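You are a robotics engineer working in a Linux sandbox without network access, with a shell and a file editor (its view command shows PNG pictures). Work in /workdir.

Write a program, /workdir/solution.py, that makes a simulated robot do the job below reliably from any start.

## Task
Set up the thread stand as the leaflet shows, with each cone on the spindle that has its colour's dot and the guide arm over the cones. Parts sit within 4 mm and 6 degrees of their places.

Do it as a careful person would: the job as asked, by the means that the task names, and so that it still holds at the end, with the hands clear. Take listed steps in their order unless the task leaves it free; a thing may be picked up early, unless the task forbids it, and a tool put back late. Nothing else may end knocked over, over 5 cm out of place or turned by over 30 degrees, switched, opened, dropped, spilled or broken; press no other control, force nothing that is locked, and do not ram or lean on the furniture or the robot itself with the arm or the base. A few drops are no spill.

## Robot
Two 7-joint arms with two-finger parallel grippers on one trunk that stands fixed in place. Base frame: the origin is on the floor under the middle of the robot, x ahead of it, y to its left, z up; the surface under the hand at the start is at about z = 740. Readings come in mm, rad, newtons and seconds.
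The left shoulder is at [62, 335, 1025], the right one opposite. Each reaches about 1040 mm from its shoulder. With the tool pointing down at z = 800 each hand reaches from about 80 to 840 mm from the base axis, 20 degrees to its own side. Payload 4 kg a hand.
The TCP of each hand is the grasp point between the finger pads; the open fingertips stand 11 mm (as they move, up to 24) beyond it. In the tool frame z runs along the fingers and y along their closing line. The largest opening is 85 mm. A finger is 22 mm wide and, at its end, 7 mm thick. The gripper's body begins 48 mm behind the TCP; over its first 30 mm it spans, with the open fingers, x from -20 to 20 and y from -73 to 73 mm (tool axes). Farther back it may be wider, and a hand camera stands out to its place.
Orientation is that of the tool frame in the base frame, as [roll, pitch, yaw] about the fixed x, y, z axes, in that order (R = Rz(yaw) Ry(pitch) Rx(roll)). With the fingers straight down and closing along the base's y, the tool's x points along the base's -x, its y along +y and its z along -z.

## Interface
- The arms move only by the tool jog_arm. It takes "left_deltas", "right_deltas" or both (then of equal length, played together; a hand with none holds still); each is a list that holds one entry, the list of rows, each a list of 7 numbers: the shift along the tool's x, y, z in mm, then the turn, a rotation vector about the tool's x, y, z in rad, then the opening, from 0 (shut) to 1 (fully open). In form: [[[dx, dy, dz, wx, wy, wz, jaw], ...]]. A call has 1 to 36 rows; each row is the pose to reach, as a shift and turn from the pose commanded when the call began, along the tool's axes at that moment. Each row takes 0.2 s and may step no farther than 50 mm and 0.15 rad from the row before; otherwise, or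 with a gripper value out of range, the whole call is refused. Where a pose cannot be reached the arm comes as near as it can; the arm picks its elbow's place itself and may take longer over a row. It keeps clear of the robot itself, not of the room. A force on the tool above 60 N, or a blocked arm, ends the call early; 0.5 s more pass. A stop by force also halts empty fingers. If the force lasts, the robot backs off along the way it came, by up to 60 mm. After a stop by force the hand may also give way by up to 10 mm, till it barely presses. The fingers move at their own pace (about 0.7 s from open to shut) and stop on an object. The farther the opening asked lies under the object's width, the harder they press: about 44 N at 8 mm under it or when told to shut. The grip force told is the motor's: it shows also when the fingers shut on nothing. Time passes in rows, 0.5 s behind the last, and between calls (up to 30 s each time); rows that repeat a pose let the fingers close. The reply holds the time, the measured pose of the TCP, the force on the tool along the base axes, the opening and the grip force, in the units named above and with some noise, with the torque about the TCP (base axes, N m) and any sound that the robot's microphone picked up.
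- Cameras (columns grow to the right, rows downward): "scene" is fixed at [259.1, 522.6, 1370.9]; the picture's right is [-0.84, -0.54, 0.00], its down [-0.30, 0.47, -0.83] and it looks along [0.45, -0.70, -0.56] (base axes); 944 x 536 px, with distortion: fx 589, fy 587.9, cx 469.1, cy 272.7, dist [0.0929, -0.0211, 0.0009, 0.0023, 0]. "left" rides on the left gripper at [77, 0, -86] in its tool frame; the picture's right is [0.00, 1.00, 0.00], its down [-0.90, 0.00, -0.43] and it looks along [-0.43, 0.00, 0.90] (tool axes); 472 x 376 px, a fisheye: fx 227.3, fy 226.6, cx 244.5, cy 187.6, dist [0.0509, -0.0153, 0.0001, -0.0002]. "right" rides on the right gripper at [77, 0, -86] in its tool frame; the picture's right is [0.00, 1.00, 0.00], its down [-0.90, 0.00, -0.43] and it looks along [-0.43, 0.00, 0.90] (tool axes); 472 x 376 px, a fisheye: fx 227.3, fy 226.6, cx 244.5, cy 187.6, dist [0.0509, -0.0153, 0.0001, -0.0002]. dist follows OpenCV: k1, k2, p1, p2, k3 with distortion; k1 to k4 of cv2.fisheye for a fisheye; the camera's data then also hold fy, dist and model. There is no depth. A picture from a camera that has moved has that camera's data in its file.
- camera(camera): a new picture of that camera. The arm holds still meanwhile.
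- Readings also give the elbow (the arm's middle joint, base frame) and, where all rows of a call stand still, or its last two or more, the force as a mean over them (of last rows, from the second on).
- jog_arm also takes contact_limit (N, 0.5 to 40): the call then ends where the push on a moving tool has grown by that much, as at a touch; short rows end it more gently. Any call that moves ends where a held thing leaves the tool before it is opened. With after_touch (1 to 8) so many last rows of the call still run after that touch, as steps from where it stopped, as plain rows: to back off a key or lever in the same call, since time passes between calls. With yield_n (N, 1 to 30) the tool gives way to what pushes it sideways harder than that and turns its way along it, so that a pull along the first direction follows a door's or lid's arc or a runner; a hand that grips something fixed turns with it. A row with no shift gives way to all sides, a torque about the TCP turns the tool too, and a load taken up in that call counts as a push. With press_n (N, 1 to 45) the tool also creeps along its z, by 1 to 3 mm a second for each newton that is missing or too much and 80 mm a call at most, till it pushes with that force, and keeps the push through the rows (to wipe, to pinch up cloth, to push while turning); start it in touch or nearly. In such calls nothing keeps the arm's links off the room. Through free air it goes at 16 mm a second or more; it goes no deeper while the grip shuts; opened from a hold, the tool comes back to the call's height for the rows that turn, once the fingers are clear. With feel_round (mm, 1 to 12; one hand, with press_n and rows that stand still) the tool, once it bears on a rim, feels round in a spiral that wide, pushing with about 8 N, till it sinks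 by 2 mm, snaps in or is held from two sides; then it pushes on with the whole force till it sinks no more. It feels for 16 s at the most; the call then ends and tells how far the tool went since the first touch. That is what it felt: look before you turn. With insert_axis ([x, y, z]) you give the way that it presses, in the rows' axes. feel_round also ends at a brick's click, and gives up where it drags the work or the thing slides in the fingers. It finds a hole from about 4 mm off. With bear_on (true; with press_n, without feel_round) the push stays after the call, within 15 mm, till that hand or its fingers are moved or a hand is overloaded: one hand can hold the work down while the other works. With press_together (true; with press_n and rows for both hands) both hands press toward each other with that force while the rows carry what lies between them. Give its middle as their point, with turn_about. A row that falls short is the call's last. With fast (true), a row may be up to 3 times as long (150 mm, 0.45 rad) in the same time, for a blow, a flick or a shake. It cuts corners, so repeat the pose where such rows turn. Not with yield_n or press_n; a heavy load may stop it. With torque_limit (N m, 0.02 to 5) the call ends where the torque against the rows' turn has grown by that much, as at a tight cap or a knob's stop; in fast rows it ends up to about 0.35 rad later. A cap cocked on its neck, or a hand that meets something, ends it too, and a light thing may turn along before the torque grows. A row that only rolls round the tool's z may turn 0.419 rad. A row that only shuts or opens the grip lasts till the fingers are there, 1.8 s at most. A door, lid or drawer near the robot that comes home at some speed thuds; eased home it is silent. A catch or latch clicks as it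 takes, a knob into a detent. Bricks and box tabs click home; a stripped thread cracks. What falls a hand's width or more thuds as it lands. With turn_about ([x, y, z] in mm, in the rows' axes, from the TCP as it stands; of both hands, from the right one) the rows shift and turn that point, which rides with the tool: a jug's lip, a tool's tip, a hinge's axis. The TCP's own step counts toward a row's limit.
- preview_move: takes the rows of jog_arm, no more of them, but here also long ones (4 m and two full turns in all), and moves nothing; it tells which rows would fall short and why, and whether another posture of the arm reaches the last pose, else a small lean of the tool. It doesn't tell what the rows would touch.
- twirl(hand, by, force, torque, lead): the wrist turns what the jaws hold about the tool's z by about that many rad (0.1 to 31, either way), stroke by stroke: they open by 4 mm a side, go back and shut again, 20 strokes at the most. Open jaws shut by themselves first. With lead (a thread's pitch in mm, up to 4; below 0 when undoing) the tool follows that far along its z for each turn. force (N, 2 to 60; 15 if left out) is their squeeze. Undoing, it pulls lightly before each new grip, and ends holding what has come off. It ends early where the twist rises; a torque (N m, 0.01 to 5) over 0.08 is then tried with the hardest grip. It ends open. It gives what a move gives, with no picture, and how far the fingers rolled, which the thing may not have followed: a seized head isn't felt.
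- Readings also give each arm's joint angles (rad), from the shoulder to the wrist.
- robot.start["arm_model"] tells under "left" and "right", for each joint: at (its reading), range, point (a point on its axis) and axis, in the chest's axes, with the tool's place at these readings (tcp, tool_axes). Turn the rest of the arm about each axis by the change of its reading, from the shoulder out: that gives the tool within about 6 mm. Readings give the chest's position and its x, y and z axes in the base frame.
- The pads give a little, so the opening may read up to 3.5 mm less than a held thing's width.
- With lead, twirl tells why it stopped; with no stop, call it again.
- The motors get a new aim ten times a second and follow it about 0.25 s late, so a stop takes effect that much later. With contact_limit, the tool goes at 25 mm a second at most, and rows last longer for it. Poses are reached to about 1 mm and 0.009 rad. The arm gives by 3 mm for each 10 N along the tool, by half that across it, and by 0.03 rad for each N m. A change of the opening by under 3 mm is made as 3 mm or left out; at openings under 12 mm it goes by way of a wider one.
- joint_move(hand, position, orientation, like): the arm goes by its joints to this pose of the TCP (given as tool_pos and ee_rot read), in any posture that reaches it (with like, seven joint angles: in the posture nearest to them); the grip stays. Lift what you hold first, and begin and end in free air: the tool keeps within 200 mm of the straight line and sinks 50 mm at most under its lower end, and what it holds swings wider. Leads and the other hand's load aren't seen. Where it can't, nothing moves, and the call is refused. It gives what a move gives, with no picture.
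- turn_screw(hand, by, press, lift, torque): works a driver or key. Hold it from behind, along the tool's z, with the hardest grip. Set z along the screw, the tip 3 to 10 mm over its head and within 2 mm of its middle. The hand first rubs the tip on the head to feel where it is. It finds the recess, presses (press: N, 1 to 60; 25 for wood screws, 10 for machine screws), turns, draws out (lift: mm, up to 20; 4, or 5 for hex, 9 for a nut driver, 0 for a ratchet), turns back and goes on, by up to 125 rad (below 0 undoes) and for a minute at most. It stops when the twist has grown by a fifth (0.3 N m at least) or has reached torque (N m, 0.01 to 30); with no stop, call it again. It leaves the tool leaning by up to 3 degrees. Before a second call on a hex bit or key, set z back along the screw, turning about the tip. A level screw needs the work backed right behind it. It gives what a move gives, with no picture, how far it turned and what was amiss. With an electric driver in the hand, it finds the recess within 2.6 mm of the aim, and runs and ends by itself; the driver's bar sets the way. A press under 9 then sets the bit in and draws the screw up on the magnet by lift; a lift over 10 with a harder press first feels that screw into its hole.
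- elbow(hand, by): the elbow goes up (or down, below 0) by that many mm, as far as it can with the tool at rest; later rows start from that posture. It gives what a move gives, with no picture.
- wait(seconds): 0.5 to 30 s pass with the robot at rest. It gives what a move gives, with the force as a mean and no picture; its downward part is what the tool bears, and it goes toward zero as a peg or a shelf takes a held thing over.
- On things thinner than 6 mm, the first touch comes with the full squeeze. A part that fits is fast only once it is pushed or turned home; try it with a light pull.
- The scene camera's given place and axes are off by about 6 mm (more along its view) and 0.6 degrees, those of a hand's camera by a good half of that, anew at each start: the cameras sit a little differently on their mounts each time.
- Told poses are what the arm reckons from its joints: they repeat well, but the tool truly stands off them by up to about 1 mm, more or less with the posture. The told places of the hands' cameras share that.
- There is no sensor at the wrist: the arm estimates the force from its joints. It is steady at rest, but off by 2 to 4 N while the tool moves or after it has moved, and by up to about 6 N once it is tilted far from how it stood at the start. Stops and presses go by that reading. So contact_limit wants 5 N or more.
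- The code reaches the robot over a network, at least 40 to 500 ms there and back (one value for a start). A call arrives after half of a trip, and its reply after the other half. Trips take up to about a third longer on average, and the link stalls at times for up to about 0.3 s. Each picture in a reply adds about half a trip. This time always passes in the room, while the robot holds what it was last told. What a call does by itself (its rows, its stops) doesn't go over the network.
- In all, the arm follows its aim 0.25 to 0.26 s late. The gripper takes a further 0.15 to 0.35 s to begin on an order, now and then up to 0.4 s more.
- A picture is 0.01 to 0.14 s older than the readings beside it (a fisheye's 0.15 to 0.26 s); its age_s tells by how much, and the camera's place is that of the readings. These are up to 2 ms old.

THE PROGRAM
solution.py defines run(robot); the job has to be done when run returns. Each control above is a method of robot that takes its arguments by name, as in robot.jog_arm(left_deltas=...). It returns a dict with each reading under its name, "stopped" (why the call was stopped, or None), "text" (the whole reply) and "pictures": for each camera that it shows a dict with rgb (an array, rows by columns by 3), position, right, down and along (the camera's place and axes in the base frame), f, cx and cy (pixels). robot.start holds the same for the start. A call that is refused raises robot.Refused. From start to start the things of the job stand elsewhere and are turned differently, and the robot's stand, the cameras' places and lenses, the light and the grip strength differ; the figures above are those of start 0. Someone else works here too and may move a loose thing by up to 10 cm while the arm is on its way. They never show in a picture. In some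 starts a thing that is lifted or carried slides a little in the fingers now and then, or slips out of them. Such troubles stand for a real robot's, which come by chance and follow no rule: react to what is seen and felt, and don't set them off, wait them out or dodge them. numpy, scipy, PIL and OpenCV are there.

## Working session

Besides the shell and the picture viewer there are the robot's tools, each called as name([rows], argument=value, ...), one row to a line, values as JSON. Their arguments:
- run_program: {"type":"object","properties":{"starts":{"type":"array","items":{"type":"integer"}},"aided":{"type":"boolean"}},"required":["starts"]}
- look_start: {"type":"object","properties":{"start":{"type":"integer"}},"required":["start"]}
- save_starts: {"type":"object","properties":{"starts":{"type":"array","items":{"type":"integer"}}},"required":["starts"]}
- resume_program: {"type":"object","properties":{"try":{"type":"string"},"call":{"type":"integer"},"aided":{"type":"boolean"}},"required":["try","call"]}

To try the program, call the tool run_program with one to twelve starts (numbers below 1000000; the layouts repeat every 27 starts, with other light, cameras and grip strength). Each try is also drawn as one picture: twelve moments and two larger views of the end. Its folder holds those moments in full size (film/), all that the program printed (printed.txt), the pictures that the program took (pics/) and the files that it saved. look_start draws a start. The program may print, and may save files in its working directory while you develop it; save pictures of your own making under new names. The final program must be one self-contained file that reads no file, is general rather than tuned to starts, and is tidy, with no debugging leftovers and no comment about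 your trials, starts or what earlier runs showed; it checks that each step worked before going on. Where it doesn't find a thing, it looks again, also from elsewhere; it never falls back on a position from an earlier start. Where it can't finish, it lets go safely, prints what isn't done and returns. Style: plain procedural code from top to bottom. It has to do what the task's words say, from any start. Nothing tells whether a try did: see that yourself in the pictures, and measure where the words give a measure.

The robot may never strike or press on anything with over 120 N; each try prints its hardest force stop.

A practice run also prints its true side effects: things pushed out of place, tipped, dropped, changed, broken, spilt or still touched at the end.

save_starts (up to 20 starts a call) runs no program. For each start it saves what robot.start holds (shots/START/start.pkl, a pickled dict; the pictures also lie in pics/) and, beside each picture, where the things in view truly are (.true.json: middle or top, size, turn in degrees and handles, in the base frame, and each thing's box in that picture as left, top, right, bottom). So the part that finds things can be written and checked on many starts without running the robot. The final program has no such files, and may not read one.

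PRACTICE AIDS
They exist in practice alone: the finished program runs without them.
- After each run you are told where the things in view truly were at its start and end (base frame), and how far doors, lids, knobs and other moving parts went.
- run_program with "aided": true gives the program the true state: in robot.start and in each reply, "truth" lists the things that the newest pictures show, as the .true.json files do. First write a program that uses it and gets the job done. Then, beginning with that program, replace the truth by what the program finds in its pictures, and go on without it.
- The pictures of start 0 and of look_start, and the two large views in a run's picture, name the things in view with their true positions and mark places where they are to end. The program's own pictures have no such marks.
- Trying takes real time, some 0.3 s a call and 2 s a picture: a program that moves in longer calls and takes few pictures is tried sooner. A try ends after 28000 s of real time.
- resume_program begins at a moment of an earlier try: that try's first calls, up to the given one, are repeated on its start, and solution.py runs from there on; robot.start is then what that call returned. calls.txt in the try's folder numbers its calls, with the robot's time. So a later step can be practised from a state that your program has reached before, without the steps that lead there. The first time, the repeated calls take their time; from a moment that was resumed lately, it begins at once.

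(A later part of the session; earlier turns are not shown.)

run_program(starts=[50,51,52,53,54,55,56,58,60,62], aided=true)

```text
start 50: the program ran to its end; ended at 966 s after 553 calls; force stops 0; side effects: none; picture: runs/014_start50/film.png
truly, at the start (base frame, mm): stand base middle [639.0, 35.0, 784.0], turned -5.0 degrees; cone dish middle [404.0, 275.0, 745.0], turned 23.0 degrees; cone holder middle [740.0, 202.0, 761.0], turned 13.0 degrees; cone dish middle [618.0, 204.0, 745.0], turned -110.0 degrees; cone holder middle [494.0, 340.0, 761.0], turned 59.0 degrees; cone dish middle [626.0, 299.0, 745.0], turned 30.0 degrees; cone holder middle [680.0, 380.0, 761.0], turned -19.0 degrees; overlock cone middle [353.0, -30.0, 795.0], turned -155.0 degrees; overlock cone middle [497.0, 227.0, 795.0], turned -37.0 degrees; overlock cone middle [471.0, -303.0, 795.0], turned -108.0 degrees; square mast middle [477.0, 73.0, 746.0], turned 138.0 degrees; guide arm middle [636.0, -192.0, 753.0], turned 167.0 degrees; roll spindle middle [530.0, 500.0, 767.0], turned 90.0 degrees; roll spindle middle [610.0, 500.0, 767.0], turned 90.0 degrees; spindle block middle [610.0, 500.0, 749.0], turned -90.0 degrees; roll spindle middle [690.0, 500.0, 767.0], turned 90.0 degrees
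truly, at the end (base frame, mm): stand base middle [639.0, 35.0, 784.0], turned -5.0 degrees; cone dish middle [472.0, 174.0, 756.0], turned 77.0 degrees; cone holder middle [740.0, 202.0, 761.0], turned 13.0 degrees; cone dish middle [638.0, 21.0, 763.0], turned -82.0 degrees; cone holder middle [494.0, 340.0, 761.0], turned 59.0 degrees; cone dish middle [553.0, 28.0, 763.0], turned 1.0 degrees; cone holder middle [680.0, 380.0, 761.0], turned -19.0 degrees; overlock cone middle [353.0, -30.0, 795.0], turned -155.0 degrees; overlock cone middle [497.0, 227.0, 795.0], turned -37.0 degrees; overlock cone middle [471.0, -303.0, 795.0], turned -108.0 degrees; square mast middle [478.0, 72.0, 746.0], turned -8.0 degrees; guide arm middle [636.0, -192.0, 753.0], turned 167.0 degrees; roll spindle middle [530.0, 500.0, 767.0], turned 90.0 degrees; roll spindle middle [610.0, 500.0, 767.0], turned 90.0 degrees; spindle block middle [610.0, 500.0, 749.0], turned -90.0 degrees; folded teal t-shirt middle [436.0, -664.0, 770.0], turned -89.0 degrees
Not done: dish, holder, holder, holder, cone, cone, cone, mast, guide

start 51: the program ran to its end; ended at 971 s after 562 calls; force stops 0; side effects: none; picture: runs/014_start51/film.png
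truly, at the start (base frame, mm): stand base middle [603.0, -49.0, 784.0], turned 93.0 degrees; cone dish middle [416.0, -36.0, 745.0], turned -91.0 degrees; cone holder middle [721.0, -166.0, 761.0], turned -31.0 degrees; cone dish middle [384.0, -158.0, 745.0], turned -106.0 degrees; cone holder middle [794.0, 251.0, 761.0], turned 34.0 degrees; cone dish middle [616.0, 274.0, 745.0], turned 176.0 degrees; cone holder middle [599.0, 200.0, 761.0], turned -160.0 degrees; overlock cone middle [434.0, -446.0, 795.0], turned -79.0 degrees; overlock cone middle [580.0, -303.0, 795.0], turned -7.0 degrees; overlock cone middle [469.0, -355.0, 795.0], turned 46.0 degrees; square mast middle [492.0, -150.0, 746.0], turned 140.0 degrees; guide arm middle [754.0, -400.0, 753.0], turned 112.0 degrees; roll spindle middle [530.0, 350.0, 767.0], turned 90.0 degrees; roll spindle middle [610.0, 350.0, 767.0], turned 90.0 degrees; spindle block middle [610.0, 350.0, 749.0], turned -90.0 degrees; roll spindle middle [690.0, 350.0, 767.0], turned 90.0 degrees
truly, at the end (base frame, mm): stand base middle [603.0, -49.0, 784.0], turned 93.0 degrees; cone dish middle [616.0, -48.0, 763.0], turned -78.0 degrees; cone holder middle [721.0, -166.0, 761.0], turned -31.0 degrees; cone dish middle [621.0, -133.0, 763.0], turned -90.0 degrees; cone holder middle [794.0, 251.0, 761.0], turned 34.0 degrees; cone dish middle [599.0, 176.0, 767.0], turned -170.0 degrees; cone holder middle [598.0, 201.0, 761.0], turned -161.0 degrees; overlock cone middle [434.0, -446.0, 795.0], turned -79.0 degrees; overlock cone middle [580.0, -303.0, 795.0], turned -7.0 degrees; overlock cone middle [469.0, -355.0, 795.0], turned 46.0 degrees; square mast middle [492.0, -150.0, 746.0], turned 140.0 degrees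; guide arm middle [754.0, -400.0, 753.0], turned 112.0 degrees; roll spindle middle [530.0, 350.0, 767.0], turned 90.0 degrees; guide bar middle [487.0, 550.0, 746.0], turned -90.0 degrees; roll spindle middle [610.0, 350.0, 767.0], turned 90.0 degrees; dispenser base middle [587.0, 550.0, 771.0], turned -90.0 degrees
Not done: dish, holder, holder, holder, cone, cone, cone, mast, guide

start 52: the program ran to its end; ended at 1208 s after 607 calls; force stops 0; side effects: none; picture: runs/014_start52/film.png
truly, at the start (base frame, mm): stand base middle [599.0, -50.0, 784.0], turned -90.0 degrees; cone dish middle [661.0, 184.0, 745.0], turned 32.0 degrees; cone holder middle [547.0, 278.0, 761.0], turned 126.0 degrees; cone dish middle [541.0, 196.0, 745.0], turned -35.0 degrees; cone holder middle [718.0, 5.0, 761.0], turned 131.0 degrees; cone dish middle [624.0, 289.0, 745.0], turned 172.0 degrees; cone holder middle [723.0, 337.0, 761.0], turned 173.0 degrees; overlock cone middle [541.0, -392.0, 795.0], turned -130.0 degrees; overlock cone middle [477.0, -257.0, 795.0], turned -36.0 degrees; overlock cone middle [717.0, -145.0, 795.0], turned 20.0 degrees; square mast middle [442.0, -45.0, 746.0], turned 156.0 degrees; guide arm middle [826.0, -305.0, 753.0], turned 105.0 degrees; roll spindle middle [530.0, 400.0, 767.0], turned 90.0 degrees; roll spindle middle [610.0, 400.0, 767.0], turned 90.0 degrees; spindle block middle [610.0, 400.0, 749.0], turned -90.0 degrees; roll spindle middle [690.0, 400.0, 767.0], turned 90.0 degrees
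truly, at the end (base frame, mm): stand base middle [599.0, -50.0, 784.0], turned -90.0 degrees; cone dish middle [585.0, -50.0, 763.0], turned 30.0 degrees; cone holder middle [585.0, -50.0, 783.0], turned 163.0 degrees; cone dish middle [585.0, -135.0, 763.0], turned -72.0 degrees; cone holder middle [585.0, 35.0, 783.0], turned 124.0 degrees; cone dish middle [585.0, 35.0, 763.0], turned 149.0 degrees; cone holder middle [717.0, 359.0, 764.0], turned 170.0 degrees; overlock cone middle [541.0, -392.0, 795.0], turned -130.0 degrees; overlock cone middle [477.0, -257.0, 795.0], turned -36.0 degrees; overlock cone middle [717.0, -145.0, 795.0], turned 20.0 degrees; square mast middle [442.0, -45.0, 746.0], turned 156.0 degrees; guide arm middle [826.0, -305.0, 753.0], turned 105.0 degrees; roll spindle middle [530.0, 400.0, 767.0], turned 90.0 degrees; roll spindle middle [610.0, 400.0, 767.0], turned 90.0 degrees; guide bar middle [487.0, 600.0, 746.0], turned -90.0 degrees; spindle block middle [610.0, 400.0, 749.0], turned -90.0 degrees
Not done: holder, cone, cone, cone, mast, guide

start 53: the program ran to its end; ended at 1046 s after 540 calls; force stops 0; side effects: none; picture: runs/014_start53/film.png
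truly, at the start (base frame, mm): stand base middle [585.0, -154.0, 784.0], turned -87.0 degrees; cone dish middle [397.0, 92.0, 745.0], turned 158.0 degrees; cone holder middle [395.0, -65.0, 761.0], turned -61.0 degrees; cone dish middle [555.0, 172.0, 745.0], turned 129.0 degrees; cone holder middle [625.0, 64.0, 761.0], turned -56.0 degrees; cone dish middle [717.0, -162.0, 745.0], turned -20.0 degrees; cone holder middle [629.0, 244.0, 761.0], turned 177.0 degrees; overlock cone middle [439.0, -459.0, 795.0], turned 165.0 degrees; overlock cone middle [532.0, -391.0, 795.0], turned 81.0 degrees; overlock cone middle [379.0, -220.0, 795.0], turned 25.0 degrees; square mast middle [480.0, -126.0, 746.0], turned 146.0 degrees; guide arm middle [735.0, -441.0, 753.0], turned -149.0 degrees; roll spindle middle [530.0, 300.0, 767.0], turned 90.0 degrees; roll spindle middle [610.0, 300.0, 767.0], turned 90.0 degrees; spindle block middle [610.0, 300.0, 749.0], turned -90.0 degrees; roll spindle middle [690.0, 300.0, 767.0], turned 90.0 degrees
truly, at the end (base frame, mm): stand base middle [585.0, -154.0, 784.0], turned -87.0 degrees; cone dish middle [566.0, -69.0, 763.0], turned 135.0 degrees; cone holder middle [395.0, -65.0, 761.0], turned -61.0 degrees; cone dish middle [571.0, -154.0, 763.0], turned 69.0 degrees; cone holder middle [625.0, 64.0, 761.0], turned -56.0 degrees; cone dish middle [622.0, -110.0, 763.0], turned -106.0 degrees; cone holder middle [629.0, 244.0, 761.0], turned 177.0 degrees; overlock cone middle [439.0, -459.0, 795.0], turned 165.0 degrees; overlock cone middle [532.0, -391.0, 795.0], turned 81.0 degrees; overlock cone middle [379.0, -220.0, 795.0], turned 25.0 degrees; square mast middle [480.0, -126.0, 746.0], turned 146.0 degrees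; guide arm middle [735.0, -441.0, 753.0], turned -149.0 degrees; guide bar middle [487.0, 500.0, 746.0], turned -90.0 degrees; roll spindle middle [530.0, 300.0, 767.0], turned 90.0 degrees; dispenser base middle [588.0, 500.0, 771.0], turned -90.0 degrees; roll spindle middle [610.0, 300.0, 767.0], turned 90.0 degrees
Not done: dish, holder, holder, holder, cone, cone, cone, mast, guide

start 54: the program ran to its end; ended at 1152 s after 567 calls; force stops 0; side effects: none; picture: runs/014_start54/film.png
truly, at the start (base frame, mm): stand base middle [676.0, -178.0, 784.0], turned -88.0 degrees; cone dish middle [660.0, 23.0, 745.0], turned 147.0 degrees; cone holder middle [565.0, -25.0, 761.0], turned -32.0 degrees; cone dish middle [598.0, 139.0, 745.0], turned -11.0 degrees; cone holder middle [760.0, 8.0, 761.0], turned 138.0 degrees; cone dish middle [730.0, 214.0, 745.0], turned -88.0 degrees; cone holder middle [766.0, 142.0, 761.0], turned -95.0 degrees; overlock cone middle [509.0, -347.0, 795.0], turned 178.0 degrees; overlock cone middle [505.0, -259.0, 795.0], turned -95.0 degrees; overlock cone middle [680.0, -563.0, 795.0], turned -141.0 degrees; square mast middle [572.0, -169.0, 746.0], turned 142.0 degrees; guide arm middle [872.0, -359.0, 753.0], turned -163.0 degrees; roll spindle middle [630.0, 300.0, 767.0], turned 90.0 degrees; roll spindle middle [710.0, 300.0, 767.0], turned 90.0 degrees; spindle block middle [710.0, 300.0, 749.0], turned -90.0 degrees; roll spindle middle [790.0, 300.0, 767.0], turned 90.0 degrees
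truly, at the end (base frame, mm): stand base middle [676.0, -178.0, 784.0], turned -88.0 degrees; cone dish middle [672.0, -145.0, 763.0], turned -138.0 degrees; cone holder middle [565.0, -25.0, 761.0], turned -32.0 degrees; cone dish middle [594.0, 137.0, 745.0], turned -12.0 degrees; cone holder middle [760.0, 8.0, 761.0], turned 138.0 degrees; cone dish middle [733.0, 214.0, 745.0], turned -90.0 degrees; cone holder middle [766.0, 142.0, 761.0], turned -95.0 degrees; overlock cone middle [509.0, -347.0, 795.0], turned 178.0 degrees; overlock cone middle [505.0, -259.0, 795.0], turned -95.0 degrees; overlock cone middle [680.0, -563.0, 795.0], turned -141.0 degrees; square mast middle [572.0, -169.0, 746.0], turned 142.0 degrees; guide arm middle [872.0, -359.0, 753.0], turned -163.0 degrees; guide bar middle [587.0, 500.0, 746.0], turned -90.0 degrees; roll spindle middle [630.0, 300.0, 767.0], turned 90.0 degrees; dispenser base middle [687.0, 500.0, 771.0], turned -90.0 degrees; roll spindle middle [710.0, 300.0, 767.0], turned 90.0 degrees
Not done: dish, dish, dish, holder, holder, holder, cone, cone, cone, mast, guide

start 55: the program ran to its end; ended at 831 s after 475 calls; force stops 0; side effects: none; picture: runs/014_start55/film.png
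truly, at the start (base frame, mm): stand base middle [583.0, -4.0, 784.0], turned -85.0 degrees; cone dish middle [405.0, 97.0, 745.0], turned -25.0 degrees; cone holder middle [636.0, 365.0, 761.0], turned 21.0 degrees; cone dish middle [603.0, 184.0, 745.0], turned -18.0 degrees; cone holder middle [712.0, 252.0, 761.0], turned 87.0 degrees; cone dish middle [505.0, 250.0, 745.0], turned 169.0 degrees; cone holder middle [593.0, 303.0, 761.0], turned -131.0 degrees; overlock cone middle [433.0, -159.0, 795.0], turned -85.0 degrees; overlock cone middle [429.0, -45.0, 795.0], turned 2.0 degrees; overlock cone middle [631.0, -325.0, 795.0], turned -86.0 degrees; square mast middle [481.0, -10.0, 746.0], turned 142.0 degrees; guide arm middle [705.0, -198.0, 753.0], turned 1.0 degrees; roll spindle middle [530.0, 450.0, 767.0], turned 90.0 degrees; roll spindle middle [610.0, 450.0, 767.0], turned 90.0 degrees; spindle block middle [610.0, 450.0, 749.0], turned -90.0 degrees; roll spindle middle [690.0, 450.0, 767.0], turned 90.0 degrees
truly, at the end (base frame, mm): stand base middle [583.0, -4.0, 784.0], turned -85.0 degrees; cone dish middle [569.0, -5.0, 763.0], turned -36.0 degrees; cone holder middle [636.0, 365.0, 761.0], turned 21.0 degrees; cone dish middle [580.0, 143.0, 756.0], turned -26.0 degrees; cone holder middle [712.0, 252.0, 761.0], turned 87.0 degrees; cone dish middle [562.0, 79.0, 763.0], turned 163.0 degrees; cone holder middle [593.0, 303.0, 761.0], turned -131.0 degrees; overlock cone middle [433.0, -159.0, 795.0], turned -85.0 degrees; overlock cone middle [429.0, -45.0, 795.0], turned 2.0 degrees; overlock cone middle [631.0, -325.0, 795.0], turned -86.0 degrees; square mast middle [481.0, -10.0, 746.0], turned 142.0 degrees; guide arm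 middle [705.0, -198.0, 753.0], turned 1.0 degrees; roll spindle middle [530.0, 450.0, 767.0], turned 90.0 degrees; roll spindle middle [610.0, 450.0, 767.0], turned 90.0 degrees; spindle block middle [610.0, 450.0, 749.0], turned -90.0 degrees; guide bar middle [487.0, 650.0, 746.0], turned -90.0 degrees
Not done: dish, holder, holder, holder, cone, cone, cone, mast, guide

start 56: the program ran to its end; ended at 1458 s after 740 calls; force stops 0; side effects: none; picture: runs/014_start56/film.png
truly, at the start (base frame, mm): stand base middle [697.0, 116.0, 784.0], turned 91.0 degrees; cone dish middle [558.0, 258.0, 745.0], turned 10.0 degrees; cone holder middle [502.0, 429.0, 761.0], turned -95.0 degrees; cone dish middle [614.0, 390.0, 745.0], turned -129.0 degrees; cone holder middle [400.0, 136.0, 761.0], turned -53.0 degrees; cone dish middle [807.0, 407.0, 745.0], turned 97.0 degrees; cone holder middle [659.0, 303.0, 761.0], turned -142.0 degrees; overlock cone middle [700.0, -116.0, 795.0], turned 126.0 degrees; overlock cone middle [610.0, -366.0, 795.0], turned -62.0 degrees; overlock cone middle [418.0, 44.0, 795.0], turned -118.0 degrees; square mast middle [512.0, 22.0, 746.0], turned 123.0 degrees; guide arm middle [805.0, -256.0, 753.0], turned -87.0 degrees; roll spindle middle [580.0, 500.0, 767.0], turned 90.0 degrees; roll spindle middle [660.0, 500.0, 767.0], turned 90.0 degrees; spindle block middle [660.0, 500.0, 749.0], turned -90.0 degrees; roll spindle middle [740.0, 500.0, 767.0], turned 90.0 degrees
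truly, at the end (base frame, mm): stand base middle [697.0, 116.0, 784.0], turned 91.0 degrees; cone dish middle [712.0, 31.0, 763.0], turned 31.0 degrees; cone holder middle [711.0, 116.0, 783.0], turned -92.0 degrees; cone dish middle [711.0, 116.0, 763.0], turned -132.0 degrees; cone holder middle [712.0, 31.0, 783.0], turned -24.0 degrees; cone dish middle [711.0, 201.0, 763.0], turned -34.0 degrees; cone holder middle [678.0, 145.0, 773.0], turned 133.0 degrees; overlock cone middle [700.0, -116.0, 795.0], turned 126.0 degrees; overlock cone middle [610.0, -366.0, 795.0], turned -62.0 degrees; overlock cone middle [418.0, 44.0, 795.0], turned -118.0 degrees; square mast middle [512.0, 22.0, 746.0], turned 123.0 degrees; guide arm middle [805.0, -256.0, 753.0], turned -87.0 degrees; roll spindle middle [580.0, 500.0, 767.0], turned 90.0 degrees; roll spindle middle [660.0, 500.0, 767.0], turned 90.0 degrees; folded teal t-shirt middle [486.0, -664.0, 770.0], turned -89.0 degrees; folded teal t-shirt middle [492.0, -658.0, 750.0], turned -91.0 degrees
Not done: holder, cone, cone, cone, mast, guide

start 58: the program ran to its end; ended at 942 s after 488 calls; force stops 0; side effects: none; picture: runs/014_start58/film.png
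truly, at the start (base frame, mm): stand base middle [605.0, 43.0, 784.0], turned -76.0 degrees; cone dish middle [569.0, 372.0, 745.0], turned -32.0 degrees; cone holder middle [469.0, 343.0, 761.0], turned 116.0 degrees; cone dish middle [397.0, 90.0, 745.0], turned -154.0 degrees; cone holder middle [604.0, 237.0, 761.0], turned 140.0 degrees; cone dish middle [695.0, 294.0, 745.0], turned -150.0 degrees; cone holder middle [332.0, 182.0, 761.0], turned 122.0 degrees; overlock cone middle [539.0, -163.0, 795.0], turned -84.0 degrees; overlock cone middle [383.0, -23.0, 795.0], turned 34.0 degrees; overlock cone middle [505.0, -381.0, 795.0], turned -102.0 degrees; square mast middle [485.0, 0.0, 746.0], turned 141.0 degrees; guide arm middle [698.0, -326.0, 753.0], turned -115.0 degrees; roll spindle middle [530.0, 450.0, 767.0], turned 90.0 degrees; roll spindle middle [610.0, 450.0, 767.0], turned 90.0 degrees; spindle block middle [610.0, 450.0, 749.0], turned -90.0 degrees; roll spindle middle [690.0, 450.0, 767.0], turned 90.0 degrees
truly, at the end (base frame, mm): stand base middle [605.0, 43.0, 784.0], turned -76.0 degrees; cone dish middle [570.0, 261.0, 745.0], turned -23.0 degrees; cone holder middle [469.0, 343.0, 761.0], turned 116.0 degrees; cone dish middle [592.0, 40.0, 763.0], turned -154.0 degrees; cone holder middle [608.0, 234.0, 761.0], turned 141.0 degrees; cone dish middle [571.0, 122.0, 763.0], turned -170.0 degrees; cone holder middle [332.0, 182.0, 761.0], turned 122.0 degrees; overlock cone middle [539.0, -163.0, 795.0], turned -84.0 degrees; overlock cone middle [383.0, -23.0, 795.0], turned 34.0 degrees; overlock cone middle [505.0, -381.0, 795.0], turned -102.0 degrees; square mast middle [485.0, 0.0, 746.0], turned 141.0 degrees;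 guide arm middle [698.0, -326.0, 753.0], turned -115.0 degrees; roll spindle middle [530.0, 450.0, 767.0], turned 90.0 degrees; roll spindle middle [610.0, 450.0, 767.0], turned 90.0 degrees; spindle block middle [610.0, 450.0, 749.0], turned -90.0 degrees; roll spindle middle [690.0, 450.0, 767.0], turned 90.0 degrees
Not done: dish, holder, holder, holder, cone, cone, cone, mast, guide

start 60: the program ran to its end; ended at 1103 s after 603 calls; force stops 0; side effects: none; picture: runs/014_start60/film.png
truly, at the start (base frame, mm): stand base middle [690.0, -139.0, 784.0], turned -82.0 degrees; cone dish middle [407.0, 159.0, 745.0], turned -138.0 degrees; cone holder middle [621.0, 178.0, 761.0], turned 139.0 degrees; cone dish middle [512.0, 113.0, 745.0], turned -66.0 degrees; cone holder middle [511.0, -94.0, 761.0], turned -177.0 degrees; cone dish middle [553.0, -13.0, 745.0], turned 91.0 degrees; cone holder middle [738.0, 276.0, 761.0], turned -21.0 degrees; overlock cone middle [432.0, -166.0, 795.0], turned -54.0 degrees; overlock cone middle [482.0, -320.0, 795.0], turned 33.0 degrees; overlock cone middle [581.0, -343.0, 795.0], turned 33.0 degrees; square mast middle [560.0, -163.0, 746.0], turned 146.0 degrees; guide arm middle [804.0, -429.0, 753.0], turned 175.0 degrees; roll spindle middle [580.0, 350.0, 767.0], turned 90.0 degrees; roll spindle middle [660.0, 350.0, 767.0], turned 90.0 degrees; spindle block middle [660.0, 350.0, 749.0], turned -90.0 degrees; roll spindle middle [740.0, 350.0, 767.0], turned 90.0 degrees
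truly, at the end (base frame, mm): stand base middle [690.0, -139.0, 784.0], turned -82.0 degrees; cone dish middle [664.0, -57.0, 763.0], turned -143.0 degrees; cone dish middle [676.0, -141.0, 763.0], turned -72.0 degrees; cone dish middle [688.0, -226.0, 763.0], turned 99.0 degrees; overlock cone middle [664.0, -57.0, 817.0], turned -58.0 degrees; overlock cone middle [676.0, -142.0, 817.0], turned 34.0 degrees; overlock cone middle [688.0, -224.0, 817.0], turned 95.0 degrees; square mast middle [735.0, -133.0, 858.0], turned 98.0 degrees; guide arm middle [704.0, -137.0, 948.0], turned -82.0 degrees; folded teal t-shirt middle [486.0, -814.0, 770.0], turned -89.0 degrees
The stand is set up.

start 62: the program ran to its end; ended at 1132 s after 676 calls; force stops 0; side effects: none; picture: runs/014_start62/film.png
truly, at the start (base frame, mm): stand base middle [689.0, -122.0, 784.0], turned 176.0 degrees; cone dish middle [457.0, 276.0, 745.0], turned -146.0 degrees; cone holder middle [609.0, 107.0, 761.0], turned -172.0 degrees; cone dish middle [369.0, 94.0, 745.0], turned 35.0 degrees; cone holder middle [432.0, -96.0, 761.0], turned 132.0 degrees; cone dish middle [685.0, 86.0, 745.0], turned 2.0 degrees; cone holder middle [798.0, 53.0, 761.0], turned 20.0 degrees; overlock cone middle [681.0, -357.0, 795.0], turned 108.0 degrees; overlock cone middle [518.0, -260.0, 795.0], turned 11.0 degrees; overlock cone middle [696.0, -263.0, 795.0], turned -6.0 degrees; square mast middle [528.0, -72.0, 746.0], turned 141.0 degrees; guide arm middle [901.0, -364.0, 753.0], turned 148.0 degrees; roll spindle middle [580.0, 350.0, 767.0], turned 90.0 degrees; roll spindle middle [660.0, 350.0, 767.0], turned 90.0 degrees; spindle block middle [660.0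, 350.0, 749.0], turned -90.0 degrees; roll spindle middle [740.0, 350.0, 767.0], turned 90.0 degrees
truly, at the end (base frame, mm): stand base middle [689.0, -122.0, 784.0], turned 176.0 degrees; cone dish middle [775.0, -114.0, 763.0], turned -148.0 degrees; cone dish middle [690.0, -108.0, 763.0], turned 78.0 degrees; cone dish middle [605.0, -103.0, 763.0], turned 23.0 degrees; cone holder middle [606.0, -103.0, 783.0], turned -35.0 degrees; overlock cone middle [774.0, -113.0, 817.0], turned 106.0 degrees; overlock cone middle [689.0, -108.0, 817.0], turned 14.0 degrees; overlock cone middle [609.0, -220.0, 762.0], turned -80.0 degrees; square mast middle [528.0, -72.0, 746.0], turned 106.0 degrees; guide arm middle [901.0, -364.0, 753.0], turned 148.0 degrees; roll spindle middle [580.0, 350.0, 767.0], turned 90.0 degrees; guide bar middle [537.0, 550.0, 746.0], turned -90.0 degrees; roll spindle middle [660.0, 350.0, 767.0], turned 90.0 degrees; dispenser base middle [637.0, 550.0, 771.0], turned -90.0 degrees; spindle block middle [660.0, 350.0, 749.0], turned -90.0 degrees; roll spindle middle [740.0, 350.0, 767.0], turned 90.0 degrees
Not done: cone, mast, guide
```

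```bash
cd /workdir; ls; wc -l p?_*.py
```

```text
__pycache__
body.py
build.sh
dbg.py
dbg_drop.py
dbg_resume.py
dev.py
ex1.py
ex2.py
g0.py
he0.pkl
lib0.py
m0.pkl
mkstate.py
mont.py
old
p1_shapes.py
p2_vision.py
p3_motion.py
p4_survey.py
p5_plan.py
p6_steps.py
pics
rp.py
runs
rv.py
shots
showlog.py
slips.py
snaps.py
solution.py
start0
state.pkl
t1.py
t10.py
t11.py
t12.py
t13.py
t14.py
t15.py
t16.py
t17.py
t18.py
t2.py
t20.py
t21.py
t22.py
t23.py
t24.py
t3.py
t4.py
t5.py
t6.py
t7.py
t8.py
t9.py
tab.py
v
  230 p1_shapes.py
  372 p2_vision.py
  394 p3_motion.py
  175 p4_survey.py
  224 p5_plan.py
  529 p6_steps.py
 1924 total
```

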